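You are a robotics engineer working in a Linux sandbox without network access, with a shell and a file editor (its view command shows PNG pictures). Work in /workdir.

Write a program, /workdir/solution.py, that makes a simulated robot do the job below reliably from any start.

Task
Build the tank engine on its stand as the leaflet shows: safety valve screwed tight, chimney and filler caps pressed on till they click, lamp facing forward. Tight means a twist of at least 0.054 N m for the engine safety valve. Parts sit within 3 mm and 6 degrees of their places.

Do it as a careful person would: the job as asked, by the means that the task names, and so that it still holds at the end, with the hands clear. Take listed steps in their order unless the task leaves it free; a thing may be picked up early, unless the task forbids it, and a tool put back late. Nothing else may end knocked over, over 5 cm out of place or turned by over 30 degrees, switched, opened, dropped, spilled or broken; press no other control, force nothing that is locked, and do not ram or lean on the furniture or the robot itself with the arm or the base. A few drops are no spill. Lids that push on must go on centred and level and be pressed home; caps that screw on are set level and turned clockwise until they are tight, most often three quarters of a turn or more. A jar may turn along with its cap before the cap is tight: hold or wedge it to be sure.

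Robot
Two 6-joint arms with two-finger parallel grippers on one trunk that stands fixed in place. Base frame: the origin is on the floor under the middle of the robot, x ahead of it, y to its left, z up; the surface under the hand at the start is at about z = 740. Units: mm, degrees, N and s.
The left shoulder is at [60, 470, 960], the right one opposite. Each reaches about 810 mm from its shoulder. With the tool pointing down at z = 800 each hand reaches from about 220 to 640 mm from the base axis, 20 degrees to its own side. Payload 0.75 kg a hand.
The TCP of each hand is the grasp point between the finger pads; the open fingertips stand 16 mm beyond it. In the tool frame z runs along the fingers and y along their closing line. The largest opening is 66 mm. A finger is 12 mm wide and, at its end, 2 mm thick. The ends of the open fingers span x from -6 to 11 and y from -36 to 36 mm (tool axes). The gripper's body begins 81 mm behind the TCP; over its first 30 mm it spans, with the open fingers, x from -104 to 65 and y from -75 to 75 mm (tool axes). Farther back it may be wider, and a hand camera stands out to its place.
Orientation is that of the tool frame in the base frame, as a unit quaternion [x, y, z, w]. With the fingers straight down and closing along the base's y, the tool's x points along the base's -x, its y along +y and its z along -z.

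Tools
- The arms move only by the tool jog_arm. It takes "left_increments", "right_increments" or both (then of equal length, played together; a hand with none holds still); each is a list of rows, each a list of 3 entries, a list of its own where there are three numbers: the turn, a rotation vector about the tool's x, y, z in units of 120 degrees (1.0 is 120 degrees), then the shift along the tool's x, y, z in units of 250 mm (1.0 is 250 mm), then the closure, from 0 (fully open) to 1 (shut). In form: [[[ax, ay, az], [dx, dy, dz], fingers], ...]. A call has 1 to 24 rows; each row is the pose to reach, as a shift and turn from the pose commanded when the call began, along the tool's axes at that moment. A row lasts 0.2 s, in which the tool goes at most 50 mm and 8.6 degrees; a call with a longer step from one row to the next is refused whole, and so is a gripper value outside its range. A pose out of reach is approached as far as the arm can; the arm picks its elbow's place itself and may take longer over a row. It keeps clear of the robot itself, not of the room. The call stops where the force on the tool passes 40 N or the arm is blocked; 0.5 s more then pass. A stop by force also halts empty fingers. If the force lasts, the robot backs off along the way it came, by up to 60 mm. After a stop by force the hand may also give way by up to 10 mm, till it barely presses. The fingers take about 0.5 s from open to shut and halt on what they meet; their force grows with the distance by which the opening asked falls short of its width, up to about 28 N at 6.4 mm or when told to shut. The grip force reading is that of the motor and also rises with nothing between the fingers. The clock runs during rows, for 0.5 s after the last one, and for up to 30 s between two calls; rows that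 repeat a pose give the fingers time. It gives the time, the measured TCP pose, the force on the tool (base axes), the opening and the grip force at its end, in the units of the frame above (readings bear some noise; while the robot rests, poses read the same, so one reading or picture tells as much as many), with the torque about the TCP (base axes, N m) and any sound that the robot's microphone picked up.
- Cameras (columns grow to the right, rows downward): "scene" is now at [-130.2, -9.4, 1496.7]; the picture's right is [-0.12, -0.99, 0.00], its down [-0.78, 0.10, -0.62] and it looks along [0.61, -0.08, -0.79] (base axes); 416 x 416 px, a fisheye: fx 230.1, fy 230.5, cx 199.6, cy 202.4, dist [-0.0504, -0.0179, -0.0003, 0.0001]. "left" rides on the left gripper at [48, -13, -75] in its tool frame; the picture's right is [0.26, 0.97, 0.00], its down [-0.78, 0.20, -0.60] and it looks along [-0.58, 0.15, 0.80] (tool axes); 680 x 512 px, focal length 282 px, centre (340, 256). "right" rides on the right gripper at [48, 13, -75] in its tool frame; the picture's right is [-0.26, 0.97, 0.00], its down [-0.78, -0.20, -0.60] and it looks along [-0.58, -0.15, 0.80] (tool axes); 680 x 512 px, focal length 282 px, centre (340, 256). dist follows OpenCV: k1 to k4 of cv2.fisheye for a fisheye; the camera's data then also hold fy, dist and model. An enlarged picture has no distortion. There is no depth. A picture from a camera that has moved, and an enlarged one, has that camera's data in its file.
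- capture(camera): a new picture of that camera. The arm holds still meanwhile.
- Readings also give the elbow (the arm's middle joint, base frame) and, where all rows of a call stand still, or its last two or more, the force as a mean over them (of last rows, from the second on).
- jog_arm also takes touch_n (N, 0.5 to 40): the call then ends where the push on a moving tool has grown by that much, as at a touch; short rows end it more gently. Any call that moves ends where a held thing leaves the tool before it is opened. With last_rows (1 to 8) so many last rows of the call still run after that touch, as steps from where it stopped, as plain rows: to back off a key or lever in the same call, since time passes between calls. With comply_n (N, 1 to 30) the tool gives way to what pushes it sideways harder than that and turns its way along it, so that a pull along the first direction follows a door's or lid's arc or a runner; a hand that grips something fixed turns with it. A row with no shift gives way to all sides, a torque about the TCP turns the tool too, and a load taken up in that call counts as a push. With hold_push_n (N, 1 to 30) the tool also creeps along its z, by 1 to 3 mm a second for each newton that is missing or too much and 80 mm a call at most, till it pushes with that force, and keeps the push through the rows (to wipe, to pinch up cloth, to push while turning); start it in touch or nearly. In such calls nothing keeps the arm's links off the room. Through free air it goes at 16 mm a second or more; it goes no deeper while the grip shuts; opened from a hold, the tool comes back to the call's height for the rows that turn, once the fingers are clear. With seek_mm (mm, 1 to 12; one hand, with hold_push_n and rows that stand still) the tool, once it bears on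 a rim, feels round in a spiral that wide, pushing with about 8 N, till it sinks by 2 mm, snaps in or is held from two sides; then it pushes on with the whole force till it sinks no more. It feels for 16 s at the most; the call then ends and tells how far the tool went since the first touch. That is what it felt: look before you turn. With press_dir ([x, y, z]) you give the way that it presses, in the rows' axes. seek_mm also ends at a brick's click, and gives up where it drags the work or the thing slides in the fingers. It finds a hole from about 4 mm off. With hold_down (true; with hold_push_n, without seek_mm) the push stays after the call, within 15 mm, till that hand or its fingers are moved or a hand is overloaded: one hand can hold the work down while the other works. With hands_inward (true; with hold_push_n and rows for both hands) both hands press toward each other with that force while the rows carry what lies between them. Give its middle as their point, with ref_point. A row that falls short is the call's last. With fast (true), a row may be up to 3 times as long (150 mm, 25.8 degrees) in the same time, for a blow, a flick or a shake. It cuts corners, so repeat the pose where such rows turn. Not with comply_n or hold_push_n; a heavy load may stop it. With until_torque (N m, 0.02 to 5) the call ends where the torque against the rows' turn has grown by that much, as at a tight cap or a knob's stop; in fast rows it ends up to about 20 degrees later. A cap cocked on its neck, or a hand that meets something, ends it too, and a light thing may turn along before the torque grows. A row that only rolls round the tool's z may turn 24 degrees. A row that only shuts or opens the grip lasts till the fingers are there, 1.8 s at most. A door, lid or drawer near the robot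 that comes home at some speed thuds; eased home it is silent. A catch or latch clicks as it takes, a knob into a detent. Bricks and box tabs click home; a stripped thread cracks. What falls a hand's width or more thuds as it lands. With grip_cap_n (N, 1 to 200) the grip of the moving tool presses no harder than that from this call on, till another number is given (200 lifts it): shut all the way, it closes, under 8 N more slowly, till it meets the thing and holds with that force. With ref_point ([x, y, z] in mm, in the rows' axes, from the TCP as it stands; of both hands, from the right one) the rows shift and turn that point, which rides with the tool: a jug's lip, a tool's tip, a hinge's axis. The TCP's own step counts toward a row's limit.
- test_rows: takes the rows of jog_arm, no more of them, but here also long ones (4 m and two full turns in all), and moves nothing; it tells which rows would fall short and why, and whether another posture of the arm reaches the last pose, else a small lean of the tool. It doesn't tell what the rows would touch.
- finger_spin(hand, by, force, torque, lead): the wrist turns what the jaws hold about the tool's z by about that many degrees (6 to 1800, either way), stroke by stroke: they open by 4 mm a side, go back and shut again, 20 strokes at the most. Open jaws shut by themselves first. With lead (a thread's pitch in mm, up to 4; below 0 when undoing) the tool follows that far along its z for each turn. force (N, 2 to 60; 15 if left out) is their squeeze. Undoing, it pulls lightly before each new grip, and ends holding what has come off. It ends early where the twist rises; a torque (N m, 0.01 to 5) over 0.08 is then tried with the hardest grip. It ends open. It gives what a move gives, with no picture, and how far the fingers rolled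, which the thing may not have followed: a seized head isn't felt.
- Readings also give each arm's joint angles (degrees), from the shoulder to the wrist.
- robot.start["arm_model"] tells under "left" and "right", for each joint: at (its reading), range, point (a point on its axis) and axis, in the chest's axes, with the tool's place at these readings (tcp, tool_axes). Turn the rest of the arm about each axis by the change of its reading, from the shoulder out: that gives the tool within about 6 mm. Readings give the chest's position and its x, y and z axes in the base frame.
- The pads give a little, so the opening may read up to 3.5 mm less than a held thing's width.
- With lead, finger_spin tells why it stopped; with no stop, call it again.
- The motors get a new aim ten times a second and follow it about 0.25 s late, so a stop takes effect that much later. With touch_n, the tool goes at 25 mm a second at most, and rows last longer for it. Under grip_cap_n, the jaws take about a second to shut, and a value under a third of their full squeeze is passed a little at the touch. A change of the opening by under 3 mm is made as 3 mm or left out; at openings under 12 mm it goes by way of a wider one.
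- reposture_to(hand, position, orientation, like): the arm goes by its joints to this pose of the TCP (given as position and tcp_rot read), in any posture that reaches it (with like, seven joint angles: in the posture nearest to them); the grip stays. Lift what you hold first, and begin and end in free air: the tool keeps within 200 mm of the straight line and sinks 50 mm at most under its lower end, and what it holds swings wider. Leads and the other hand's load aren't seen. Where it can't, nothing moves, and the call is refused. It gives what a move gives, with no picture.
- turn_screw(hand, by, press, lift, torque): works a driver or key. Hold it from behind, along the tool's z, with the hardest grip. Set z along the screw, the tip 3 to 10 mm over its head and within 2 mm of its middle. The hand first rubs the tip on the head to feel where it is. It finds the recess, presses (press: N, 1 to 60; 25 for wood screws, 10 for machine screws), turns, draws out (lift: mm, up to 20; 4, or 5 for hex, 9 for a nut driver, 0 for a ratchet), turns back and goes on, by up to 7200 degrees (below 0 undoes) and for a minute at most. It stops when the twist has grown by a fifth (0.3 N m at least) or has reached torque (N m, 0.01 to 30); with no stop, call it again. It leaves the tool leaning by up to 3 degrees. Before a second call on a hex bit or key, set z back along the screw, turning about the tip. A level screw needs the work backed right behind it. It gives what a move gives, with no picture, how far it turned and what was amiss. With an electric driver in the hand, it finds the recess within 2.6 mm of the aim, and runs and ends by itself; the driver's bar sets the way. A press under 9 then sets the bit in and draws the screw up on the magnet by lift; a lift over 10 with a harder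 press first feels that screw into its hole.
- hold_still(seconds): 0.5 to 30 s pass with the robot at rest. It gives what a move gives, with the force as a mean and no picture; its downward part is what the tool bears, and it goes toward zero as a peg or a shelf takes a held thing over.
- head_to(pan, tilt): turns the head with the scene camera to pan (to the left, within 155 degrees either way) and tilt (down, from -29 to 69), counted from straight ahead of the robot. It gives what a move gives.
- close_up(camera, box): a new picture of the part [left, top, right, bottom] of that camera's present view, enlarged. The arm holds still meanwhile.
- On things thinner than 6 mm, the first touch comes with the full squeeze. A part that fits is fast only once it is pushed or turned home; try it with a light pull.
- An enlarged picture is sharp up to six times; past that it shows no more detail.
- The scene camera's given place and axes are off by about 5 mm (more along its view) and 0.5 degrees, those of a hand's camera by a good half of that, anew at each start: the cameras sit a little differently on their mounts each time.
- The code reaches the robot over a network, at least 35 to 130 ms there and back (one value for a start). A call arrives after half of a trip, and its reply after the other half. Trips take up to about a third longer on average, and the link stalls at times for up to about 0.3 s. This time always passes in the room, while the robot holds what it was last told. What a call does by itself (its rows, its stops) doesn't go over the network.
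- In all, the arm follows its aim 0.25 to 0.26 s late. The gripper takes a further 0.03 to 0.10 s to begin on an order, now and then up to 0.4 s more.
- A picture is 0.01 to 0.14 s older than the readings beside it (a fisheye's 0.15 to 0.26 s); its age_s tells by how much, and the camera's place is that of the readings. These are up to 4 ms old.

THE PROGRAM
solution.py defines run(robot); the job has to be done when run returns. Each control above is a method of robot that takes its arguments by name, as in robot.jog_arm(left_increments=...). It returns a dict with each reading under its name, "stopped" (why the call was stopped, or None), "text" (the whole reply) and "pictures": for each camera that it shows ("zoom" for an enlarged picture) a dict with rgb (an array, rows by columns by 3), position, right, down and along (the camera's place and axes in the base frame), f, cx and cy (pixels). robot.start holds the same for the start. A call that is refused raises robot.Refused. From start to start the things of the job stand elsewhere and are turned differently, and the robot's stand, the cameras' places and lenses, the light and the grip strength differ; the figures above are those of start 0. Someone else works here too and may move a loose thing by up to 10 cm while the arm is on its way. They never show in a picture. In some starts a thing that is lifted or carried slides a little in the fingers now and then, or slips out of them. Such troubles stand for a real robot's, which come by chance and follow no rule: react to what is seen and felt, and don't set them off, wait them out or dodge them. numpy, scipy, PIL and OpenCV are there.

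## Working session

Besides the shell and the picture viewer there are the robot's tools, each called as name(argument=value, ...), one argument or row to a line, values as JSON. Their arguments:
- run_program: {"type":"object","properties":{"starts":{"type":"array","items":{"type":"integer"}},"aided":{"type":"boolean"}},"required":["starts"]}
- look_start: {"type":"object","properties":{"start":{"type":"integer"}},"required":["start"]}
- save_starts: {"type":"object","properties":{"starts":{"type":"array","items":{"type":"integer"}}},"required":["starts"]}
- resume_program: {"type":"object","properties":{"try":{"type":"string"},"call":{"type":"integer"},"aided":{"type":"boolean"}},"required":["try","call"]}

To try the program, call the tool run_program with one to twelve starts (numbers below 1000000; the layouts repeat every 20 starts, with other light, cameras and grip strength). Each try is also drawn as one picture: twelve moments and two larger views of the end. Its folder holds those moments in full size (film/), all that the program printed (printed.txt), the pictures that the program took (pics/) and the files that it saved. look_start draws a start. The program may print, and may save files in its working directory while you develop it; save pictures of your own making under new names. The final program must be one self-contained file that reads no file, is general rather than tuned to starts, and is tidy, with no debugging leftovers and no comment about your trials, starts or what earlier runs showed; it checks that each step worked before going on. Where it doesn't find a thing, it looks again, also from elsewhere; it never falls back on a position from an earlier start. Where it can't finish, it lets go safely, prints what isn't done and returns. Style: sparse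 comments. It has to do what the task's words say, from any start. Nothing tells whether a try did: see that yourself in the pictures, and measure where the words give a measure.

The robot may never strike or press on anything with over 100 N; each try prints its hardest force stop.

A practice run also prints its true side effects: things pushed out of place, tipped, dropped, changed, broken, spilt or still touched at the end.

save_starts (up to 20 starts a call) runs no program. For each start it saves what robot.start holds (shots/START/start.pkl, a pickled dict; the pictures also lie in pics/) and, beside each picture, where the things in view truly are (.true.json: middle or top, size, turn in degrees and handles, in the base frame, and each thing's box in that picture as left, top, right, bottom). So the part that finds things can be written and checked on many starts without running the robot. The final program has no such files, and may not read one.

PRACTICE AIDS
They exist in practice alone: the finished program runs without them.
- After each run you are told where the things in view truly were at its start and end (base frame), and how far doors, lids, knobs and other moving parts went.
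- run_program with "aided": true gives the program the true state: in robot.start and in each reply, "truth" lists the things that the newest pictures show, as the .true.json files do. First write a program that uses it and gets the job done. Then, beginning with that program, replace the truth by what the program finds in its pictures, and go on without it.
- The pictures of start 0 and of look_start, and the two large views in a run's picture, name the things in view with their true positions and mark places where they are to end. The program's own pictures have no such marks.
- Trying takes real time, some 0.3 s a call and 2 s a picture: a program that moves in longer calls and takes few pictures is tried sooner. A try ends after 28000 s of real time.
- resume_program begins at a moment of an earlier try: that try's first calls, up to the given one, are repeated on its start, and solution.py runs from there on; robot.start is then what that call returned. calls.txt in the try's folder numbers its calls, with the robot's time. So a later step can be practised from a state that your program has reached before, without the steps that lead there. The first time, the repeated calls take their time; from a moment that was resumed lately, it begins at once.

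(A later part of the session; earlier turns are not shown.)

```bash
cd /workdir; cat src/e_search.py src/f_arm.py
```

```text
from d_vision import *


# ---------------------------------------------------------------- searching pictures for parts

RANDOM = np.random.default_rng(1)
HALF_TURN = about("z", 180)


def sphere(count):
    k = np.arange(count) + 0.5
    z = 1 - 2 * k / count
    return np.stack([np.sqrt(1 - z * z) * np.cos(2.399963 * k), np.sqrt(1 - z * z) * np.sin(2.399963 * k), z], 1)


SIGHTS = sphere(90)


@cache
def hull_corners(shape):
    return shape.corners[ConvexHull(shape.corners).vertices]


@cache
def centre_of_mass(shape):
    points = shape.low + (shape.high - shape.low) * RANDOM.random((20000, 3))
    return points[shape.depth(points, 1) < 0].mean(0)


@cache
def rests(shape):
    """Turns in which a shape can lie on a level top, and the height of its middle then."""
    hull = ConvexHull(shape.corners)
    normals, drop = hull.equations[:, :3], -hull.equations[:, :3] @ centre_of_mass(shape) - hull.equations[:, 3]
    feet = centre_of_mass(shape) + normals * drop[:, None]
    downs = [-UP]
    for down in normals[(feet @ normals.T + hull.equations[:, 3]).max(1) < 0.05]:
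        if angle(np.array(downs), down).min() > 9:
            downs.append(down)
    turns = np.array([swing(down, -UP) for down in downs])
    return turns, -(turns[:, 2] @ (hull_corners(shape) - shape.middle).T).min(1)


@cache
def faces_in_sight(shape, count=64):
    """From each of the SIGHTS, an even choice of the points that show, with area vectors and paints."""
    points, normals, piece, area = shape.skin(900)
    order = np.argsort(shape.paints[piece], kind="stable")
    found = []
    for sight in SIGHTS:
        i = order[normals[order] @ sight > 0.1]
        i = i[shape.cast(sight * 2e3, points[i])[0] > 0.9995]
        sums = np.cumsum(normals[i] @ sight)
        i = i[np.searchsorted(sums, (np.arange(count) + 0.5) / count * sums[-1])]
        vectors = normals[i] / (normals[i] @ sight)[:, None] * sums[-1] * area / count
        found.append((points[i] - shape.middle - 0.3 * normals[i], vectors, shape.paints[piece[i]]))
    points, vectors, paints = zip(*found)
    return np.float32(points), np.float32(vectors), np.array(paints)


class Canvas:
    """A view as a raster that tells how deep the known things lie and how well they explain its colours."""

    def __init__(self, view, bodies, step):
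        self.view, self.step = view, step
        width, height = (view.size / step).astype(int)
        self.uv = (np.stack(np.meshgrid(np.arange(width), np.arange(height)), -1).astype(np.float32) + 0.5) * step
        self.shades = shade(view.colours(self.uv, step * 0.8))
        self.depth = np.full((height, width), 1e4, np.float32)
        self.known = np.full((height, width), 0.7, np.float32)
        for body in (*bodies, *view.screens):
            self.add(body)

    def add(self, body):
        view = self.view
        uv = view.project(apply(body.T, hull_corners(body.shape))) / self.step
        (left, top), (right, bottom) = np.clip([uv.min(0) - 2, uv.max(0) + 3], 0, self.depth.shape[::-1]).astype(int)
        for row in range(top, bottom if right > left else top, 64):
            band = np.s_[row:min(row + 64, bottom), left:right]
            rays = view.rays(self.uv[band])
            hit, paint = (x.reshape(rays.shape[:2]) for x in first_hit(view.eye, view.eye + rays.reshape(-1, 3), [body]))
            nearer = hit < self.depth[band]
            least = 1 if body in view.screens else 0.6 * (body.kind in KIT)
            known = np.maximum(PAINT_TABLE[paint, self.shades[band]], least) * nearer
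            self.depth[band] = np.minimum(self.depth[band], hit)
            rim = cv2.dilate(known.astype(np.float32), np.ones((3, 3), np.uint8))
            self.known[band] = np.where(nearer, known, np.maximum(self.known[band], rim))

    def score(self, shape, R, middles):
        """For many poses of a shape: the area that it newly explains, less the area that it gets wrong."""
        T = self.view.camera.T
        sights = np.einsum("nji,nj->ni", R, unit(T[:3, 3] - middles))
        points, vectors, paints = (x[np.argmax(sights @ SIGHTS.T, 1)] for x in faces_in_sight(shape))
        c = points @ np.float32(np.swapaxes(R, 1, 2) @ T[:3, :3]) + np.float32((middles - T[:3, 3]) @ T[:3, :3])[:, None]
        u, v = ((c[..., k] / c[..., 2] * (self.view.f / self.step) + self.view.centre[k] / self.step).astype(int)
                for k in range(2))
        height, width = self.depth.shape
        cell = np.clip(v, 0, height - 1) * width + np.clip(u, 0, width - 1)
        shown = (u >= 0) & (u < width) & (v >= 0) & (v < height) & (self.depth.ravel()[cell] > norm(c) - 12)
        gain = PAINT_TABLE[paints, self.shades.ravel()[cell]] - self.known.ravel()[cell] - 0.15
        return np.sum(np.where(shown, gain, -0.05) * np.maximum(vectors @ np.float32(sights)[..., None], 0)[..., 0], 1)

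    def seeds(self, shape, level, allowed, count):
        """Places at a level where most of a shape's colours are unexplained."""
        view = self.view
        share = np.bincount(faces_in_sight(shape)[2].ravel()) / faces_in_sight(shape)[2].size
        gain = np.maximum(PAINT_TABLE[np.flatnonzero(share > 0.08)].max(0)[self.shades] - self.known, 0) ** 2
        size = max(shape.radius * view.f / self.step / np.median(self.depth[self.depth < 1e4]), 3)
        gain = cv2.blur(cv2.blur(gain, (int(size), int(size))), (int(size), int(size)))
        peaks = np.argwhere((gain == cv2.dilate(gain, np.ones((int(size),) * 2, np.uint8))) & (gain > 0.01))
        peaks = peaks[np.argsort(-gain[tuple(peaks.T)])]
        rays = view.rays(self.uv[tuple(peaks.T)])
        places = view.eye + rays * ((level - view.eye[2]) / np.minimum(rays[:, 2], -1e-3))[:, None]
        return places[allowed(places)][:count]

    def poses_near(self, shape, seed, level, count=3000):
        """The best poses, in different turns, of a shape that lies near the ray through a seed."""
        turns, heights = rests(shape)
        k = RANDOM.integers(len(turns), size=count) * (RANDOM.random(count) < 0.65)
        R = about("z", RANDOM.uniform(0, 360, count)) @ turns[k]
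        R[::10] = Rotation.random(len(R[::10]), random_state=RANDOM).as_matrix()
        ray = unit(seed - self.view.eye)
        middles = seed + ray * ((level + heights[k] - seed[2]) / ray[2])[:, None]
        middles[:, :2] += RANDOM.normal(0, 0.22 * shape.radius, (count, 2))
        best = self.distinct(R, self.score(shape, R, middles), 24, 25)
        R, middles = R[best], middles[best]
        for spread in (1, 0.7, 0.5, 0.35, 0.2):
            noise = RANDOM.normal(0, spread, (len(R), 40, 6)) * (np.arange(40) > 0)[:, None]
            R = rot(noise[..., :3] * [6, 6, 16]) @ R[:, None]
            middles = middles[:, None] + noise[..., 3:] * np.array([0.13, 0.13, 0]) * shape.radius
            scores = self.score(shape, R.reshape(-1, 3, 3), middles.reshape(-1, 3)).reshape(len(R), -1)
            best = np.arange(len(R)), scores.argmax(1)
            R, middles, scores = R[best], middles[best], scores[best]
        return [(scores[i], frame(R[i], middles[i] - R[i] @ shape.middle)) for i in np.argsort(-scores)]

    @staticmethod
    def distinct(R, scores, count, apart):
        order, chosen = np.argsort(-scores)[:600], []
        while len(order) and len(chosen) < count:
            chosen.append(order[0])
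            order = order[np.sum(R[order] * R[order[0]], (1, 2)) < 1 + 2 * np.cos(np.radians(apart))]
        return chosen


def gap_below(body, grounds):
    """How far a body stands off what it could lie on."""
    points = apply(body.T, np.vstack([body.shape.skin(1500)[0], hull_corners(body.shape)]))
    return min(ground.shape.depth(apply(inv(ground.T), points), 60).min() for ground in grounds)


def set_down(body, eye, grounds):
    """Slides a body along the line of sight till it touches the ground."""
    ray = unit(body.middle - eye)
    for _ in range(4):
        body.T = shift(ray * np.clip(gap_below(body, grounds) / -ray[2], -25, 25)) @ body.T


def alike(kind, A, B, distance, turn):
    """Whether two poses of a part are near each other, but for its symmetry."""
    middle = SHAPES[kind].middle
    return norm(apply(A, middle) - apply(B, middle)) < distance and norm(misturn(kind, A, B)) < turn


def misturn(kind, A, B):
    """The least turn from pose A to one that looks like B."""
    return rotvec(nearest_twin(kind, B, A)[:3, :3] @ A[:3, :3].T)


def nearest_twin(kind, T, near):
    """Of the poses of a part that its symmetry makes the same as T, the one most like near."""
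    twins = T @ symmetries(kind, 360)
    return twins[np.argmax(np.sum(twins[:, :3, :3] * near[:3, :3], (1, 2)))]


@cache
def symmetries(kind, steps):
    spins = np.arange(steps) * 360 / steps
    if kind == "wheelset":
        return frame(np.vstack([about("y", spins), HALF_TURN @ about("y", spins)]))
    return frame(about("z", spins if kind in ROUND else [0, 180] if kind in TWO_WAY else [0]))


def look_alikes(body):
    """Other turns of a part about its middle that have nearly the same outline."""
    turns = [HALF_TURN, about("x", 180), about("y", 180)]
    if body.kind in ("lamp", "smokebox", "boiler", "toolbox"):
        axis = "z" if body.kind in ("lamp", "smokebox") else "x"
        turns += [about(axis, a) for a in ((45, 90, 135, 225, 270, 315) if body.kind == "lamp" else (90, 270))]
    poses = [body.T]
    others = [body.T @ turned(np.eye(4), R, body.shape.middle * [body.kind != "lamp", 1, 1]) for R in turns]
    for T in others + [turned(body.T, swing(body.T[:3, 2], UP), body.middle)]:
        if not any(alike(body.kind, T, other, 5, 10) for other in poses):
            poses.append(T)
    return poses[1:]


def likelihood(body, others):
    """A factor on the evidence for a pose: lower where it would fall over, higher where it stands upright."""
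    points = apply(body.T, np.vstack([body.shape.skin(1500)[0], hull_corners(body.shape)]))
    near = [other for other in others if norm(other.middle - body.middle) < other.shape.radius + body.shape.radius]
    feet = points[np.min([other.shape.depth(apply(inv(other.T), points), 4) for other in near], 0) < 2, :2]
    feet -= apply(body.T, centre_of_mass(body.shape))[:2]
    overhang = -(feet @ about("z", np.arange(0, 360, 15))[:, :2, 0].T).max(0).min() if len(feet) else 10
    return (1.12 if body.T[2, 2] > 0.99 and body.kind != "wheelset" else 1) - np.clip(0.03 * (overhang - 1), 0, 0.25)


def polish(view, body, others, grounds):
    """Fits a part to a view, lying flat if it nearly does; returns the evidence for it, and the part."""
    for reaches in ((0.07 * body.shape.radius + 2.5, 2.5), (2, 1.2)):
        ups = rests(body.shape)[0][:, 2] @ body.T[:3, :3].T
        up = ups[np.argmax(ups[:, 2])]
        level = body.at(turned(body.T, swing(up, UP), body.middle))
        flat = angle(up, UP) < (12 if reaches[0] > 2 else 3)
        body.T = level.T if flat else body.T
        set_down(body, view.eye, grounds)
        across = swing(UP, unit(body.middle - view.eye))
        fit([view], [body], {body: block_diag(leeway([4, 4, 1], 1, across)[:3, :3], np.diag([9, 9, 64]) * (1 if flat else 3))},
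            others, reaches, 120)
    found = evidence([view], body, others)
    return found._replace(total=found.total * likelihood(body, others) ** np.sign(found.total)), body


def ranked(found):
    """The distinct ones of some finds, the likeliest first."""
    best = []
    for proof, body in sorted(found, key=lambda f: -f[0].total):
        if not any(alike(body.kind, body.T, other.T, 5, 15) for _, other in best):
            best.append((proof, body))
    return best


def search(canvas, kind, others, grounds, allowed, seeds=5):
    """The likeliest places of a part in a picture, each with the evidence for it."""
    shape, level = SHAPES[kind], grounds[0].T[2, 3] - 4
    poses = [pose for seed in canvas.seeds(shape, level + 0.4 * min(shape.high - shape.low), allowed, seeds)
             for pose in canvas.poses_near(shape, seed, level)]
    poses.sort(key=lambda pose: -pose[0])
    tried, found = [], []
    for score, T in poses:
        crowded = sum(norm(T[:3, 3] - t[:3, 3]) < 2 * shape.radius for t in tried) > 4
        if len(tried) < 9 and score > 0.4 * max(poses[0][0], 0) and not crowded and not any(alike(kind, T, t, 10, 25) for t in tried):
            tried.append(T)
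            found.append(polish(canvas.view, Body(kind, shape, T), others, grounds))
    if found:
        found += [polish(canvas.view, Body(kind, shape, T), others, grounds) for T in look_alikes(ranked(found)[0][1])]
    return ranked(found)


def mosaic(tiles, camera, f, low, high):
    """Enlarged pictures of one camera, joined on the part of its image plane from low to high."""
    size = np.ceil((high - low) * f).astype(int)
    rgb, best = np.empty((size[1], size[0], 3), np.uint8), np.zeros(size[::-1], np.uint8)
    rgb[:] = TABLE_RGB
    whole = View(rgb, f, -low * f, camera)
    for tile in tiles:
        corners = np.array([(0, 0), (1, 0), (1, 1), (0, 1)]) * tile.size
        H = cv2.getPerspectiveTransform(np.float32(corners - 0.5), np.float32(whole.project(whole.eye + tile.rays(corners)) - 0.5))
        inside = np.minimum.outer(*[np.minimum(np.arange(n), np.arange(n)[::-1]) for n in tile.size[::-1]])
        inside = cv2.warpPerspective(np.uint8(np.minimum(inside, 255)), H, size)
        better = inside > np.maximum(best, 1)
        rgb[better], best[better] = cv2.warpPerspective(tile.levels[0], H, size, flags=cv2.INTER_CUBIC)[better], inside[better]
    return whole


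def find_bench(view, level):
    """The board with its stand; the camera's colours and its tilt are set by them."""
    camera = view.camera
    grid = np.stack(np.meshgrid(np.arange(150, 950, 4.0), np.arange(-800, 800, 4.0), level, indexing="ij"), -1)[:, :, 0]
    uv = view.project(grid)
    rgb = view.colours(uv, 4)
    tones = tone(rgb)
    wood = view.holds(uv) & (np.abs(tones[..., 1] - 0.24) < 0.2) & (np.abs(tones[..., 2] - 0.58) < 0.25) & (tones[..., 0] > 4.6)
    if wood.sum() < 500:
        return None
    camera.balance *= TABLE_RGB / np.median(rgb[wood], 0)
    shades = shade(view.colours(uv, 4))
    board, slate = (np.float32(PAINT_TABLE[paint][shades] * view.holds(uv)) for paint in (BOARD, SLATE))
    points, normals, piece, _ = SHAPES["bench"].skin(3000)
    points, piece = points[normals[:, 2] > 0.9], piece[normals[:, 2] > 0.9]
    found = []
    for yaw in (*range(75, 106, 3), *range(255, 286, 3)):
        cells = np.round((points @ about("z", yaw).T)[:, :2] / 4).astype(int) + 110
        total = 0
        for chance, paint, weight in ((board, BOARD, 1), (slate, SLATE, 3)):
            kernel = np.zeros((221, 221), np.float32)
            np.add.at(kernel, tuple(cells[SHAPES["bench"].paints[piece] == paint].T), weight)
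            total = total + cv2.filter2D(chance, -1, kernel, borderType=cv2.BORDER_CONSTANT)
        found.append((total.max(), frame(about("z", yaw), grid.reshape(-1, 3)[total.argmax()])))
    bench = Body("bench", SHAPES["bench"], max(found, key=lambda f: f[0])[1])
    fit([view], [bench], {bench: leeway([20, 20, 0.01], [0.01, 0.01, 3])}, reaches=(25, 12), count=400)
    fit([view], [bench], {bench: leeway([20, 20, 2], [0.01, 0.01, 1]), camera: leeway(5, 0.5)},
        reaches=(8, 4, 2, 1, 1), count=900)
    balance_by_board(view, bench, [])
    return bench if evidence([view], bench, []).match > 0.5 else None


def balance_by_board(view, bench, others):
    points, _, piece, _ = bench.shape.skin(3000)
    points = apply(bench.T, points[(piece == 0) & (points[:, 2] > -0.1)])
    uv = view.project(points)
    uv = uv[view.holds(uv) & in_sight(view.eye, points, [bench, *others, *view.screens])]
    if len(uv) > 30:
        view.camera.balance *= BOARD_RGB / np.median(view.colours(uv[:, None], 3)[:, 0], 0)


def find_leaflet(canvas, bench):
    shape, count = SHAPES["leaflet"], 6000
    T = bench.T @ frame(about("z", RANDOM.normal(-90, 10, count)), RANDOM.normal([0, -210, -9], [60, 40, 0], (count, 3)))
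    best = np.argsort(-canvas.score(shape, T[:, :3, :3], T[:, :3, :3] @ shape.middle + T[:, :3, 3]))[:6]
    found = [Body("leaflet", shape, pose) for pose in T[best]]
    for leaflet in found:
        fit([canvas.view], [leaflet], {leaflet: leeway([20, 20, 0.01], [0.01, 0.01, 5])}, reaches=(30, 15, 6, 3))
    return max(found, key=lambda leaflet: evidence([canvas.view], leaflet, [bench]).total)
from e_search import *


# ---------------------------------------------------------------- an arm: what it reads, where it truly is, how to move it

OPEN = 66.0
# Spreads of what makes the readings untrue: the shoulder's pose, the joints' zeros, the tool's mount and a local rest.
ERRORS = np.r_[[7] * 3, [0.6] * 3, 0.7, 1, 1, 2.5, 2.5, 2.5, [1.5] * 3, [0.5] * 3, [0.35] * 3, [0.1] * 3]
SAG, PLAY = np.array([0, 0.15, 0.09, 0, 0, 0]), np.array([0.14, 0.6, 0.4, 0.12, 0.22, 0.15])
PLAY_UNDER_LOAD = np.array([0, 0.06, 0, 0, 0, 0])
NEGLIGIBLE, RUN_UP = np.array([0.04, 0.06, 0.08, 0.15, 0.12, 0.2]), np.array([0.22, 0.15, 0.5])
STIFFNESS = np.array([240, 240, 240, 120, 120, 120])


class Setback(Exception):
    """A step that didn't work out and may be tried again."""


def six(v):
    return frame(rot(v[..., 3:]), v[..., :3])


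def weight_torques(hand, q):
    T, axes, points = chain(hand, q)
    masses = [(1.2, (points[..., 1, :] + points[..., 2, :]) / 2, 1), (1, (points[..., 2, :] + points[..., 3, :]) / 2, 2),
              (1, points[..., 3, :] + 80 * T[..., :3, 2], 5)]
    return sum(-9.81e-3 * mass * np.sum(axes * np.cross(at[..., None, :] - points, UP), -1) * (np.arange(6) <= last)
               for mass, at, last in masses)


def between(a, b, count):
    return a + np.multiply.outer(np.arange(1, count + 1) / count, b - a)


def straight(A, B, count):
    change = between(np.zeros(6), np.r_[B[:3, 3] - A[:3, 3], rotvec(B[:3, :3] @ A[:3, :3].T)], count)
    return frame(rot(change[:, 3:]) @ A[:3, :3], A[:3, 3] + change[:, :3])


class Arm:
    """Poses are true ones, in the frame of the bench as seen; joint angles are as read."""

    def __init__(self, robot, hand):
        self.robot, self.hand = robot, hand
        self.tool = Body("palm", SHAPES["palm"], np.eye(4))
        self.camera, self.camera_fits = Camera(camera_mount(hand), self.tool), []
        self.fingers = [Body("finger", SHAPES[name], np.eye(4), self.tool) for name in ("finger", "other finger")]
        self.errors, self.spread = np.zeros(len(ERRORS)), np.diag(ERRORS ** 2)
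        self.opening, self.load, self.q = OPEN, None, None
        self.read(robot.start)
        self.command, self.intent, self.side, self.trim = forward(hand, self.q), self.q, np.ones(6), np.zeros(6)
        self.in_step = False

    def read(self, reply):
        hand = self.hand
        q = np.array(reply[hand + "_joint angles"])[[0, 1, 3, 4, 5, 6]] * MIRROR[hand]
        T, J, weights = forward(hand, q), jacobian(hand, q), np.array([1.5, 1.5, 1.5, 0.3, 0.3, 0.3])
        rest = np.r_[reply[hand + "_position"] - T[:3, 3],
                     rotvec(Rotation.from_quat(reply[hand + "_tcp_rot"]).as_matrix() @ T[:3, :3].T)]
        q += np.linalg.solve(np.eye(6) + J.T * weights @ J, J.T * weights @ rest)
        if self.q is not None:
            kept = np.r_[np.ones(18), np.full(6, np.exp(-norm(q - self.q) / 25))]
            self.errors *= kept
            self.spread = self.spread * np.outer(kept, kept) + np.diag((1 - kept ** 2) * ERRORS ** 2)
        self.reply, self.q, self.width = reply, q, reply[hand + "_width"]
        self.tool.T = self.pose(q)
        for finger, side in zip(self.fingers, SIDES):
            finger.local = shift(0, side * self.width / 2, 0)

    def ends(self, errors):
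        base = shift(SHOULDER[self.hand]) @ six(errors[..., :6]) @ shift(-SHOULDER[self.hand])
        return base, six(errors[..., 12:18] + errors[..., 18:])

    def pose(self, q, errors=None):
        errors = self.errors if errors is None else errors
        base, mount = self.ends(errors)
        return base @ forward(self.hand, q + errors[..., 6:12]) @ mount

    def joints(self, T):
        base, mount = self.ends(self.errors)
        return joints_for(self.hand, inv(base) @ T @ inv(mount)) - self.errors[6:12]

    def sensitivity(self):
        here = self.tool.at(self.pose(self.q))
        return np.array([offset(self.tool.at(T), here.T) for T in self.pose(self.q, self.errors + np.eye(24) / 100)]).T * 100

    def doubt(self):
        H = self.sensitivity()
        return H @ self.spread @ H.T

    def learn(self, spread):
        """Takes the tool's pose, as just fitted to a picture with that covariance, into the errors."""
        H, seen = self.sensitivity(), self.tool.at(self.tool.T)
        before = H @ self.spread @ H.T
        gain = self.spread @ H.T @ np.linalg.inv(before)
        for _ in range(2):
            self.errors += gain @ offset(seen, self.pose(self.q))
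        self.spread -= gain @ (before - spread) @ gain.T
        self.tool.T = self.pose(self.q)

    def within_reach(self, T):
        """Poses drawn in, level, as far as the wrist needs."""
        base, mount = self.ends(self.errors)
        wrist = (inv(base) @ T @ inv(mount) @ [0, 0, -WRIST, 1])[..., :3] - SHOULDER[self.hand]
        excess = norm(wrist[..., :2]) - np.sqrt(np.maximum(594 ** 2 - wrist[..., 2] ** 2, 0))
        return frame(p=-unit(wrist * [1, 1, 0]) * np.maximum(excess, 0)[..., None]) @ T

    def jog(self, poses, **options):
        rows = [[(rotvec(D[:3, :3]) / 120).tolist(), (D[:3, 3] / 250).tolist(), 1 - self.opening / OPEN]
                for D in inv(self.command) @ poses]
        self.read(self.robot.jog_arm(**{self.hand + "_increments": rows}, **options))
        self.command = poses[-1]
        if self.reply["stopped"] or "out of reach" in self.reply["text"]:
            self.command, self.intent, self.in_step = forward(self.hand, self.q), self.q, False
            raise Setback(f"the {self.hand} arm stopped: {self.reply['stopped'] or 'out of reach'}")

    def follow(self, path, pace=45.0, push=0):
        """Runs along a fine path of joint angles at so many mm a row; push (degrees) is added at its end.

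        The command runs ahead of each joint by its sag and its friction."""
        held, side = [self.intent], [self.side]
        for q in path:
            side.append(np.where((q - held[-1]) * side[-1] < -NEGLIGIBLE, -side[-1], side[-1]))
            held.append(np.where((q - held[-1]) * side[-1] > 0, q, held[-1]))
        held, side, torques = np.array(held), np.array(side), weight_torques(self.hand, np.array(held))
        self.trim *= np.exp(-(norm(held[-1] - held[0]) / 30) ** 2)
        aims = held + self.trim - SAG * torques + side * (PLAY + PLAY_UNDER_LOAD * np.abs(torques))
        aims[0], aims[-1] = joints_for(self.hand, self.command), aims[-1] + push
        steps = forward(self.hand, aims)
        steps = inv(steps[:-1]) @ steps[1:]
        travel = norm(np.diff(forward(self.hand, held)[:, :3, 3], axis=0))
        rows = np.max([norm(steps[:, :3, 3]) / 44, norm(rotvec(steps[:, :3, :3])) / 7.8, travel / pace], 0)
        rows = np.r_[0, np.cumsum(rows + 1e-6)]
        marks = np.r_[between(0, max(rows[-1] - 0.3, 0.7 * rows[-1]), int(rows[-1]) + 1), rows[-1], rows[-1]]
        poses = forward(self.hand, np.stack([np.interp(marks, rows, column) for column in aims.T], 1))
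        self.intent, self.side = held[-1], side[-1]
        for chunk in np.array_split(poses, -(-len(poses) // 22)):
            self.jog(chunk)

    def line(self, *poses):
        """The joint path of straight moves through poses."""
        path, last = [], self.pose(self.intent)
        for T in poses:
            count = int(max(norm(T[:3, 3] - last[:3, 3]), norm(rotvec(T[:3, :3] @ last[:3, :3].T))) / 1.5) + 3
            path.append(self.joints(straight(last, T, count)))
            last = T
        return np.vstack(path)

    def move(self, *poses, **options):
        self.follow(self.line(*poses), **options)

    def creep(self, T, point, pace=5.0, beyond=0):
        """Shifts the tool, without turning, till a point of it is where a pose has it; small turns come in jumps."""
        step = apply(T, point) - apply(self.tool.T, point) + beyond
        count = int(min(norm(step) / pace, 20)) + 1
        self.jog(frame(p=np.vstack([between(np.zeros(3), step, count), step])) @ self.command)
        self.intent = self.q

    def settle(self, T, way, points, tolerance, tries=3):
        """Goes to a pose till points of the tool lie within a tolerance across a way, along which it can then go on
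        without any joint turning back."""
        q, point = self.joints(T), points.mean(0)
        onward = self.joints(shift(7 * way) @ T) - q
        side = np.where(np.abs(onward) > 0.02, np.sign(onward), self.side)[:3]
        onward = np.r_[onward[:3] + side * RUN_UP, 0, 0, 0]
        run_up = chain(self.hand, q)[2][3] - chain(self.hand, q - onward)[2][3]
        for _ in range(tries):
            self.move(shift(-1.5 * run_up) @ T, shift(-0.6 * run_up) @ T, pace=10)
            turn = rotvec(T[:3, :3] @ self.tool.T[:3, :3].T)
            self.creep(T, point)
            miss = apply(T, points) - apply(self.tool.T, points)
            if norm(np.cross(miss, way)).max() < tolerance:
                break
            self.trim += self.joints(turned(T, rot(0.7 * turn), apply(T, point))) - q
        return norm(np.cross(miss, way)).max()

    def grip(self, opening, **options):
        self.opening = float(np.clip(opening, 0, OPEN))
        self.jog(np.array([self.command] * 2), **options)

    def reposture(self, q):
        """Goes through free air to a posture, after which the commanded pose is known."""
        T, start = forward(self.hand, q), self.q
        self.read(self.robot.reposture_to(hand=self.hand, position=T[:3, 3].tolist(),
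                                          orientation=Rotation.from_matrix(T[:3, :3]).as_quat().tolist(),
                                          like=np.insert(q * MIRROR[self.hand], 2, 0).tolist()))
        self.command, self.intent, self.side, self.trim = T, self.q, np.where(q > start, 1, -1), np.zeros(6)
        self.in_step = True

    def view(self, screens=()):
        picture = self.robot.capture(camera=self.hand)["pictures"][self.hand]
        return View(picture["rgb"], picture["f"], (picture["cx"], picture["cy"]), self.camera, [*self.fingers, *screens])

    def find_fingers(self, view):
        """Fits the camera's place on the tool to the fingers in a view of it."""
        camera, given = Camera(self.camera.local), camera_mount(self.hand)
        fit([View(view.levels[0], view.f, view.centre, camera)], [finger.at(finger.local) for finger in self.fingers],
            {camera: leeway(2.4, 0.3)}, (), (5, 2.5, 1.2, 0.8), homes={camera: given})
        self.camera_fits.append(offset(camera, given))
        camera.local = given
        nudge(camera, np.median(self.camera_fits, 0))
        self.camera.local = camera.local
```

```bash
cd /workdir; cat src/g_scene.py src/h_plan.py
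```

```text
from f_arm import *


# ---------------------------------------------------------------- room for the hand

def hand_skin():
    """Points of a shut hand, how far each goes with half the opening, and the radius that covers the gaps between them."""
    (tip, root), points, radii = SHAPES["finger"].corners[:16].reshape(2, 8, 3)[:, ::2], [], []
    for share in (0, 0.04, 0.09, 0.15, 0.22, 0.3, 0.39, 0.49, 0.6, 0.72, 0.85, 1):
        a, b, c, d = tip + share * (root - tip)
        points += [between(a, c, 4), between(c, d, 1 + int(3 * share)), between(d, b, 4), between(b, a, 1 + int(3 * share))]
        radii += [2.5 * share] * sum(map(len, points[-4:]))
    knuckle = SHAPES["finger"].skin(120)[0]
    points = np.vstack(points + [knuckle[knuckle[:, 2] < -42]])
    radii = np.r_[radii, np.full(len(points) - len(radii), 4)]
    body, normals = SHAPES["palm"].skin(420)[:2]
    body = np.vstack([body[normals[:, 2] > -0.5], SHAPES["palm"].corners])
    return (np.vstack([points, points * [1, -1, 1], body]), np.repeat([1, -1, 0], [len(points), len(points), len(body)]),
            np.r_[radii, radii, np.full(len(body), 5)])


HAND_POINTS, HAND_SIDES, HAND_RADII = hand_skin()


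def hand_points(T, opening):
    """For each tool pose and opening, the points of the hand."""
    R = T[:, :3, :3]
    apart = (R[:, :, 1] * np.reshape(opening, (-1, 1)) / 2)[:, None] * HAND_SIDES[:, None]
    return HAND_POINTS @ np.swapaxes(R, 1, 2) + apart + T[:, None, :3, 3]


def gaps(points, radii, bodies, within=16.0):
    """For each set of balls, how far it stays from the bodies."""
    least = np.full(len(points), within)
    low, high = points.min(1) - within - 5, points.max(1) + within + 5
    for body in bodies:
        corners = apply(body.T, hull_corners(body.shape))
        near = np.flatnonzero(np.all((low < corners.max(0)) & (high > corners.min(0)), 1) & (least > -3))
        sets, nth = np.nonzero(points[near, :, 2] < corners[:, 2].max() + within + 5)
        local = apply(inv(body.T), points[near[sets], nth])
        i = np.flatnonzero(np.all((local > body.shape.low - within - 5) & (local < body.shape.high + within + 5), 1))
        flat = body.kind in ("table", "board")
        np.minimum.at(least, near[sets[i]], body.shape.depth(local[i], within + 5) - (0 if flat else radii[nth[i]]))
    return least


def hand_gaps(T, opening, bodies, within=16.0):
    opening = np.broadcast_to(opening, len(T))
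    return np.concatenate([np.zeros(0)] + [gaps(hand_points(T[i:i + 200], opening[i:i + 200]), HAND_RADII, bodies, within)
                                           for i in range(0, len(T), 200)])


def part_points(shape, T):
    points = np.vstack([shape.skin(500)[0], hull_corners(shape)[::1 + len(hull_corners(shape)) // 60]])
    return points @ np.swapaxes(T[:, :3, :3], 1, 2) + T[:, None, :3, 3]


def part_gaps(shape, T, bodies, within=16.0):
    points = part_points(shape, T)
    return gaps(points, np.zeros(points.shape[1]), bodies, within)


# ---------------------------------------------------------------- what is where

def pose_of(picture):
    axes = np.array([picture[name] for name in ("right", "down", "along")]).T
    return frame(Rotation.from_matrix(axes).as_matrix(), picture["position"])


def edge_support(views, seen, others):
    """The share of some bodies' edges that the pictures bear out, and the length in sight."""
    lines = outlines(views, seen, others, 1.2, 200)
    length = sum(line.spacing.sum() for line in lines)
    return sum(line.spacing @ line.match(np.zeros(len(line.points)), 1.5)[1] for line in lines) / (length + 1e-9), length


class Scene:
    def __init__(self, robot):
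        self.robot, self.arms = robot, [Arm(robot, hand) for hand in HANDS]
        self.bench = self.table = self.leaflet = self.head = None
        self.floors, self.loose, self.built = [], [], []

    def things(self, *but):
        """All that can hide something."""
        return [body for body in (self.bench, self.table, self.leaflet, *self.built, *self.loose) if body not in but]

    def obstacles(self, *but):
        held = [arm.load for arm in self.arms]
        return [body for body in (*self.floors, self.leaflet, *self.built, *self.loose) if body not in (*but, *held)]

    def on_table(self, places):
        x, y, _ = apply(inv(self.bench.T), places).T
        return (np.abs(x) < 630) & (y < 250) & (y > -420)

    # ---- moving about

    def route(self, arm, goal):
        """A joint path to a pose: up, across at the lowest level that is free, and down."""
        obstacles, start = self.obstacles(), arm.pose(arm.intent)
        across = arm.pose(np.vstack([arm.intent, between(arm.intent, arm.joints(goal), 40)]))

        def room(T):
            gap = hand_gaps(T, max(arm.opening, arm.width), obstacles)
            return np.minimum(gap, part_gaps(arm.load.shape, T @ arm.load.local, obstacles)) if arm.load else gap

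        lowest = hand_points(across, OPEN)[..., 2].min(1)
        if arm.load:
            lowest = np.minimum(lowest, part_points(arm.load.shape, across @ arm.load.local)[..., 2].min(1))
        least = np.minimum(room(across[[0, -1]]).min(), 2) - 1.5
        for level in self.bench.T[2, 3] + np.array([25, 50, 80, 110, 150, 190, 230, 290]):
            raised = frame(p=np.maximum(level - lowest, 0)[:, None] * UP) @ across
            poses = np.vstack([straight(start, raised[0], 12), raised, straight(raised[-1], goal, 12)])
            path = np.clip(arm.joints(np.vstack([arm.within_reach(poses[:-1]), poses[-1:]])), Q_LOW - 4, Q_HIGH + 4)
            gap = room(arm.pose(path[::2]))
            if gap[6:-6].min() > 12 and gap.min() > least:
                return path
        raise Setback("no free way for the hand")

    def travel(self, arm, goal):
        for other in self.arms:
            if other is not arm:
                self.park(other)
        arm.follow(self.route(arm, goal))

    def park(self, arm):
        q = joints_for(arm.hand, frame(DOWN, SHOULDER[arm.hand] * [1, 1.15, 1] + [280, 0, 70]))
        if norm(q - arm.q) > 6 and self.bench:
            arm.follow(self.route(arm, arm.pose(q)))
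        if not arm.in_step:
            arm.reposture(q)

    # ---- the head's camera

    def overview(self):
        """The whole table, joined from enlarged pictures, with the arms out of the way."""
        for arm in self.arms:
            self.park(arm)
        if self.head is None:
            self.robot.head_to(pan=0, tilt=50)
        picture = self.robot.capture(camera="scene")["pictures"]["scene"]
        given = Camera(pose_of(picture))
        area = np.stack(np.meshgrid(np.arange(230, 830, 20), np.arange(-690, 600, 20), [740, 830]), -1).reshape(-1, 3)
        flat = apply(inv(given.T), area)
        flat = flat[:, :2] / flat[:, 2:]
        slant = np.arctan(norm(flat))
        bent = slant * np.polyval([*picture.get("dist", [])[::-1], 1], slant ** 2)
        pixels = unit(flat) * bent[:, None] * picture["f"] + [picture["cx"], picture["cy"]]
        tiles = []
        for cell in np.unique((pixels - pixels.min(0)) // 64, axis=0):
            corner = np.clip(pixels.min(0) + 64 * cell - 3, 0, np.array(picture["rgb"].shape[1::-1]) - 70).astype(int)
            zoom = self.robot.close_up(camera="scene", box=[*corner.tolist(), *(corner + 70).tolist()])["pictures"]["zoom"]
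            tiles.append(View(zoom["rgb"], zoom["f"], (zoom["cx"], zoom["cy"]), Camera(pose_of(zoom))))
        view = mosaic(tiles, given, 1100, flat.min(0), flat.max(0))
        view.screens = [Body("shroud", SHAPES["shroud"], arm.tool.T) for arm in self.arms]
        view.camera = self.head = self.head or given
        return view

    def find_fixtures(self):
        view = self.overview()
        self.bench = find_bench(view, 749)
        if self.bench is None:
            self.head = None
            raise Setback("the stand isn't in sight")
        self.table = Body("table", SHAPES["table"], self.bench.T)
        self.floors = [self.table] + [Body(kind, SHAPES[kind], self.bench.T) for kind in ("board", "fixtures")]
        self.leaflet = find_leaflet(Canvas(view, [self.bench, self.table], 4), self.bench)
        return view

    def missing(self):
        kinds = [part.kind for part in self.loose + self.built]
        return [kind for kind, count in KIT.items() for _ in range(count - kinds.count(kind))]

    def find_parts(self, view, step):
        """Searches a picture for the parts whose places aren't known."""
        canvas = Canvas(view, self.things(), step)
        for kind in self.missing():
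            found = search(canvas, kind, self.things(), [self.bench, self.table], self.on_table)
            if found and found[0][0].match > 0.6 and found[0][0].total > 0:
                part = found[0][1]
                part.rivals = [other.T for _, other in found[1:4]]
                self.loose.append(part)
                canvas.add(part)

    # ---- the hands' cameras

    def look(self, arm, fingers=False):
        """A picture from a hand, whose true pose is then learnt from the bench and the engine in it."""
        view, tool = arm.view(), arm.tool
        if fingers:
            arm.find_fingers(view)
        spread = arm.doubt()
        blur = np.sqrt(np.trace(spread[:3, :3])) + 3 * np.sqrt(np.trace(spread[3:, 3:]))
        reaches = np.geomspace(max(1.5 * blur, 2.5), 1.2, 2 + int(np.log2(max(blur, 1.5) / 1.5)))
        marks = [self.bench] + [part for part in self.built if part.shape.radius > 40]
        free = {tool: spread} | {part: leeway(0.3, 0.2) for part in marks if part.kind == "chassis"}
        start, found = {body: body.local for body in free}, []
        for attempt in range(10 if blur > 6 else 1):
            for body, local in start.items():
                body.local = local
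            if attempt:
                nudge(tool, 0.8 * RANDOM.multivariate_normal(np.zeros(6), spread))
            if blur > 6:
                large = [part for part in self.loose if part.shape.radius > 25]
                fit([view], marks + large, {tool: spread}, (), reaches[:-2], 100, start)
            spreads = fit([view], marks, free, self.things(*marks), reaches[-2:] if blur > 6 else reaches, 300, start)
            support, length = edge_support([view], marks, self.things(*marks)) if blur > 6 else (1, 1e3)
            found.append((support * (length > 150), spreads[tool], {body: body.local for body in free}))
            if found[-1][0] > 0.66:
                break
        support, spread, poses = max(found, key=lambda f: f[0])
        for body, local in (poses if support > 0.5 else start).items():
            body.local = local
        if support > 0.5:
            arm.learn(spread)
            balance_by_board(view, self.bench, self.things(self.bench))
        return view

    def vantage(self, arm, point, distance, toward=None, count=3000):
        """A free pose from which a hand's camera sees a point from about that far, and along a direction if given."""
        R = about("z", RANDOM.uniform(0, 360, count)) @ rot(RANDOM.normal(0, 17, (count, 3)) * [1, 1, 0]) @ DOWN
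        rays = unit(np.c_[RANDOM.uniform(-0.3, 0.3, count), RANDOM.uniform(-0.6, -0.3, count), np.ones(count)])
        away = distance * RANDOM.uniform(1, 1.8, count)
        in_tool = apply(arm.camera.local, rays * away[:, None])
        T = frame(R, point - np.einsum("nij,nj->ni", R, in_tool))
        q, sight = arm.joints(T), R @ arm.camera.local[:3, :3] @ rays[..., None]
        cost = np.abs(q - arm.q).max(1) / 60 + 2 * away / distance + np.where(joint_room(q) > 6, 0, np.inf)
        cost += 0 if toward is None else angle(sight[..., 0], toward) / 8
        best = np.argsort(cost)[:150]
        best = best[np.isfinite(cost[best]) & (hand_gaps(T[best], arm.opening, self.obstacles(), 25.0) > 20)]
        return T[best[0]] if len(best) else None

    def calibrate(self, arm):
        """Learns an arm's errors from views of the bench, and its camera's place from its fingers in them."""
        side = np.sign(SHOULDER[arm.hand][1])
        middle = self.bench.T[:3, 3] + [-40, 0, 0]
        for opening, out, toward in ((50, 230, (1, -0.5, -1.6)), (28, 120, (0, -1, -1.3)), (12, 200, (0.5, 0.6, -1.6))):
            goal = self.vantage(arm, middle + [0, side * (out + max(0, -side * middle[1])), 0], 240, np.multiply(toward, [1, side, 1]))
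            if goal is not None:
                arm.opening = opening
                self.travel(arm, goal)
                self.look(arm, fingers=True)
from g_scene import *


# ---------------------------------------------------------------- ways to hold a part

TIP = np.array([2.8, 0, 17.0])
Grasps = namedtuple("Grasps", "tool width cost")


def level_axis(degrees):
    return about("z", degrees)[:, 1]


def rolled_axis(degrees):
    return about("x", degrees)[:, 1]


def pinches(kind):
    """Where a part can be pinched: the middle, the closing line, the width there and a cost."""
    X, Y, Z = np.eye(3)
    turns, rolls = range(0, 180, 15), (0, -12, 12, -24, 24, -36, 36, -48, 48)
    return {
        "wheelset": [((0, 0, 0), X, 7, 0)],
        "chassis": [((x, s * 31, -1.5), Y, 30, 0) for x in (-12, 4, 20) for s in SIDES],
        "toolbox": [((0, 0, 9), Y, 15.5, 0), ((0, 0, 9), X, 30.5, 0.3), ((0, 0, 9), Z, 17.6, 1)],
        "tank": [((x, 0, 19), Y, 21, abs(x) / 25) for x in (-42, -28, -14, 0, 14, 28, 42)]
                + [((40, 0, 32.5), level_axis(a), 7.7, 8) for a in (45, 90, 135)] + [((0, 0, 14.5), Z, 29, 2)],
        "lamp": [((0, 0, 12.5), level_axis(a), 14, 0) for a in range(-45, 46, 15)],
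        "smokebox": [((0, 0, 36), rolled_axis(a), 48, abs(a) / 30) for a in rolls]
                    + [((2, y, z), X, 39.5, 1) for y, z in ((0, 51), (11, 36), (-11, 36))]
                    + [((0, 0, 65.5), level_axis(a), 9.6, 3) for a in turns],
        "boiler": [((x, 0, 36), rolled_axis(a), 42, abs(x) / 20 + abs(a) / 30) for x in (-35, -5, 8, 36) for a in rolls]
                  + [((3, 0, 62), level_axis(a), 13, 3) for a in turns] + [((-33, 0, 61.5), level_axis(a), 16, 5) for a in turns],
        "valve": [((0, 0, 14), Y, 16, 0)],
        "sand dome": [((0, 0, 9), Y, 20.8, 0)],
        "steam dome": [((0, 0, 11), Y, 24.9, 0)],
        "bunker": [((0, y, 25), X, 18.5, abs(y) / 25) for y in (-16, 0, 16)] + [((0, 0, 22), Y, 60, 1.5)],
        "gas tank": [((0, 0, z), Y, 25.5, abs(z - 26) / 25) for z in (18, 26, 33)],
        "cab": [((0, y, z), X, 45, abs(y) / 25) for y, z in ((0, 74), (0, 58), (-9, 74), (9, 74), (-30, 45), (30, 45))]
               + [((x, s * 42.75, 79), Y, 2.5, 4) for x in (-9, 0, 9) for s in SIDES]
               + [((s * 21.25, 0, 77), X, 2.5, 3) for s in SIDES],
        "roof": [((0, 0, 20), X, 17.8, 0), ((0, 0, 20), Y, 17.8, 0.3)] + [((0, y, 10), X, 53, 1 + abs(y) / 25) for y in (-20, 0, 20)],
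        "cap": [((0, 0, 6.5), Y, 15, 0)],
        "chimney": [((0, 0, z), Y, 15.5, abs(z - 26) / 20) for z in (16, 24, 31)] + [((0, 0, 44), Y, 21.6, 2)],
    }[kind]


@cache
def grasps(kind):
    """Poses of the tool in a part's frame at which the pads, and nothing else, meet the part."""
    part, found = Body(kind, SHAPES[kind], np.eye(4)), []
    for middle, axis, width, cost in pinches(kind):
        x = unit(np.cross(axis, UP if abs(axis[2]) < 0.9 else [1, 0, 0]))
        flips = [axis] if kind in ROUND else [axis, -axis]
        leans = [0] if kind == "wheelset" else np.arange(-180, 180, 7.5)
        for y in flips:
            z = rot(np.multiply.outer(leans, axis)) @ np.cross(x, -axis)
            R = np.stack([np.cross(y, z), np.broadcast_to(y, z.shape), z], -1)
            for bite in (5.5, 3) if kind in ("cap", "boiler", "roof", "valve", "chimney", "lamp", "smokebox", "tank") else (5.5,):
                T = frame(R, middle + bite * z - R @ TIP)
                T = T[hand_gaps(T, width + 2.4, [part], 3.0) > -0.6] if width < 63 else T
                T = T[pad_gaps(T, width, part) > -0.7]
                found += [(pose, width, cost + 0.6 * (bite < 5)) for pose in T]
    return Grasps(*map(np.array, zip(*found)))


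def pad_gaps(T, width, part):
    points = hand_points(T, width)[:, HAND_POINTS[:, 2] > -12]
    return gaps(points, np.zeros(points.shape[1]), [part], 3.0)


# ---------------------------------------------------------------- plans to bring a part to its place

Leg = namedtuple("Leg", "arm grasp width source target final")
PICK_SPARE, DROP_SPARE = 12, 7


def strain(arm, T, rise):
    """How awkward tool poses are for an arm, also when raised; infinite where it can't take them."""
    cost = 0
    for q in (arm.joints(T), arm.joints(shift(0, 0, rise) @ T)):
        room = np.minimum(q - Q_LOW, Q_HIGH - q)
        cost = cost + np.where(room.min(-1) > 0, np.sum(np.maximum(1 - room / [5, 10, 16, 15, 12, 10], 0) ** 2, -1), np.inf)
    wrist = (T[..., :3, 3] - WRIST * T[..., :3, 2] - SHOULDER[arm.hand])[..., :2]
    return np.where(norm(wrist) > 200, cost + (angle(T[..., :3, 2], -UP) / 45) ** 2, np.inf)


def crowding(gap):
    return np.where(gap > 0.6, 3 * np.maximum(1 - gap / 4, 0) ** 2 + 0.5 * np.maximum(1 - gap / 12, 0), np.inf)


def stances(kind):
    """Poses, on a top at height 0, in which a part may be put down on its way."""
    turns, heights = rests(SHAPES[kind])
    if kind == "wheelset":
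        return [shift(0, 0, 21)]
    poses = [] if kind == "valve" else [np.eye(4)]
    for down in np.eye(3)[:1] if kind in ROUND else np.vstack([np.eye(3)[:2], -np.eye(3)[:2]]):
        k = np.argmin(turns[:, 2] @ down)
        if angle(-turns[k, 2], down) < 14 and kind not in ("chassis", "roof"):
            poses.append(frame(turns[k], heights[k] * UP - turns[k] @ SHAPES[kind].middle))
    return poses


class Planner:
    """Finds the cheapest chain of picks and put-downs, by either arm, that ends at a part's place."""

    def __init__(self, scene, part, goal, rise):
        self.scene, self.part, self.grasps = scene, part, grasps(part.kind)
        self.twins = symmetries(part.kind, 48 if part.kind == "wheelset" else 24)
        self.obstacles = scene.obstacles(part)
        self.goal, self.rise = goal, rise

    def holds(self, pose, spare, rise, obstacles, held=None):
        """For each arm and grasp: the least cost of it on a part at a pose, and the twin of that pose that gives it."""
        tool, width, _ = held or self.grasps
        poses = pose @ self.twins
        T = poses[None] @ tool[:, None]
        steep = T[..., 2, 2] < -0.45
        cost = np.full((2,) + steep.shape, np.inf)
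        for k, arm in enumerate(self.scene.arms):
            cost[k, steep] = strain(arm, T[steep], rise)
        able = np.isfinite(cost).any(0)
        cost[:, able] += crowding(hand_gaps(T[able], np.minimum(width + spare, OPEN)[np.nonzero(able)[0]], obstacles, 12.0))
        return cost.min(2), poses[cost.argmin(2)]

    def spots(self, count=7):
        """Level places with room all round, spread over what the arms reach."""
        scene, radius = self.scene, self.part.shape.radius
        x, y = np.meshgrid(np.arange(-560, 561, 20.0), np.arange(-100, 241, 15.0))
        inside = np.minimum(380 - np.abs(x), 155 - np.abs(y - 45)).ravel()
        places = apply(scene.bench.T, np.c_[x.ravel(), y.ravel(), np.where(inside > 0, 0, -9)])
        reach = np.min([norm(places[:, :2] - SHOULDER[hand][:2]) for hand in HANDS], 0)
        places = places[(np.abs(inside) > 0.8 * radius + 10) & (y.ravel() < 225 - 0.6 * radius) & (reach < 590) & (reach > 300)]
        probes = places[:, None] + np.array([[0, 0, 6], [0, 0, 40]])
        room = gaps(probes, np.zeros(2), [body for body in self.obstacles if body.kind not in ("table", "board")], radius + 90) - radius
        worth, chosen = np.where(room > 12, np.minimum(room, 70), -np.inf), []
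        far = np.max([norm(places[:, :2] - SHOULDER[hand][:2]) for hand in HANDS], 0)
        for nth in range(count):
            k = np.argmax(worth - (0.5 * np.maximum(far - 560, 0) if nth < 3 else 0))
            if np.isfinite(worth[k]):
                chosen.append(places[k])
                worth[norm(places - places[k]) < (50 if nth < 2 else 110)] = -np.inf
        return chosen

    def stages(self):
        """Poses for putting the part down, with the cost of each arm and grasp there, heeding only the top below."""
        tool, width, _ = self.grasps
        floor, spots = Body("board", SHAPES["board"], np.eye(4)), self.spots()
        yaws = frame(about("z", np.arange(0, 360, 20)))
        for stance in stances(self.part.kind):
            local = (stance @ self.twins)[None] @ tool[:, None]
            cost = np.full(local.shape[:2], np.inf)
            steep = local[..., 2, 2] < -0.6
            if (stance @ self.twins[1 % len(self.twins)])[2, 2] > 0.99 and self.part.kind in ROUND:
                steep[:, 1:] = False
            cost[steep] = crowding(hand_gaps(local[steep], np.minimum(width + PICK_SPARE, OPEN)[np.nonzero(steep)[0]], [floor], 12.0))
            g, s = np.nonzero(np.isfinite(cost))
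            for spot in spots if len(g) else ():
                poses = shift(spot) @ yaws
                T = poses[:, None] @ local[g, s][None]
                costs = np.full((len(yaws), 2, len(tool)), np.inf)
                for k, arm in enumerate(self.scene.arms):
                    np.minimum.at(costs[:, k].T, g, (strain(arm, T, 20) + cost[g, s]).T)
                if stance[2, 2] > 0.99 and self.part.kind in ROUND:
                    yield shift(spot) @ stance, costs.min(0)
                else:
                    yield from zip(poses @ stance, costs)

    def first_leg(self, shunned=(), arm=None):
        """What to do next with the part: lying free, or held by the given arm."""
        scene, part = self.scene, self.part
        last, _ = ends = self.holds(self.goal, DROP_SPARE, self.rise, self.obstacles)
        if arm:
            held = Grasps(inv(part.local)[None], np.array([arm.width]), np.zeros(1))
            first, sources = np.where(np.array(scene.arms)[:, None] == arm, 0, np.inf), np.array([[part.T]] * 2)
            ends = self.holds(self.goal, DROP_SPARE, self.rise, self.obstacles, held)
        else:
            held, (first, sources) = self.grasps, self.holds(part.T, PICK_SPARE, 20, self.obstacles)
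            first = first + held.cost
            for k, T in shunned:
                first[k] += 6 * (np.sum((sources[k] @ held.tool)[:, :3, :3] * T[:3, :3], (1, 2)) > 2.9)

        def leg(total, targets, final):
            k, g = np.unravel_index(total.argmin(), total.shape)
            return total[k, g], Leg(scene.arms[k], held.tool[g], held.width[g], sources[k, g], targets[k, g], final)

        best = leg(first + ends[0], ends[1], True)
        if best[0] > (30 if arm else 7) and np.isfinite(first).any():
            poses, costs = map(list, zip(*self.stages(), (None, last + np.inf)))
            costs, checked = np.array(costs), {}
            for _ in range(30):
                onward, chain_of = last, []
                for _ in range(3):
                    rest = (costs + self.grasps.cost + onward).min((1, 2)) + 4
                    onward = np.minimum(last, (costs + rest[:, None, None]).min(0))
                    chain_of.append(rest)
                entry = np.zeros(len(rest)) if arm else (costs + first).min((1, 2))
                if arm:
                    near = np.argmax(np.einsum("ij,gij->g", held.tool[0, :3, :3], self.grasps.tool[:, :3, :3])) if len(self.twins) < 3 else None
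                    entry = np.array([checked[i][0].min() if i in checked else 0 for i in range(len(rest))])
                i = int(np.argmin(entry + rest))
                if not entry[i] + rest[i] < best[0]:
                    break
                if i in checked:
                    best = (entry[i] + rest[i], leg(checked[i][0], checked[i][1], False)[1])
                    break
                costs[i], targets = self.holds(poses[i], PICK_SPARE, 20, self.obstacles)
                into = self.holds(poses[i], PICK_SPARE, 20, self.obstacles, held) if arm else (costs[i], targets)
                checked[i] = first + into[0], into[1]
        if not np.isfinite(best[0]):
            raise Setback(f"no way to bring the {part.kind} to its place")
        return best
```

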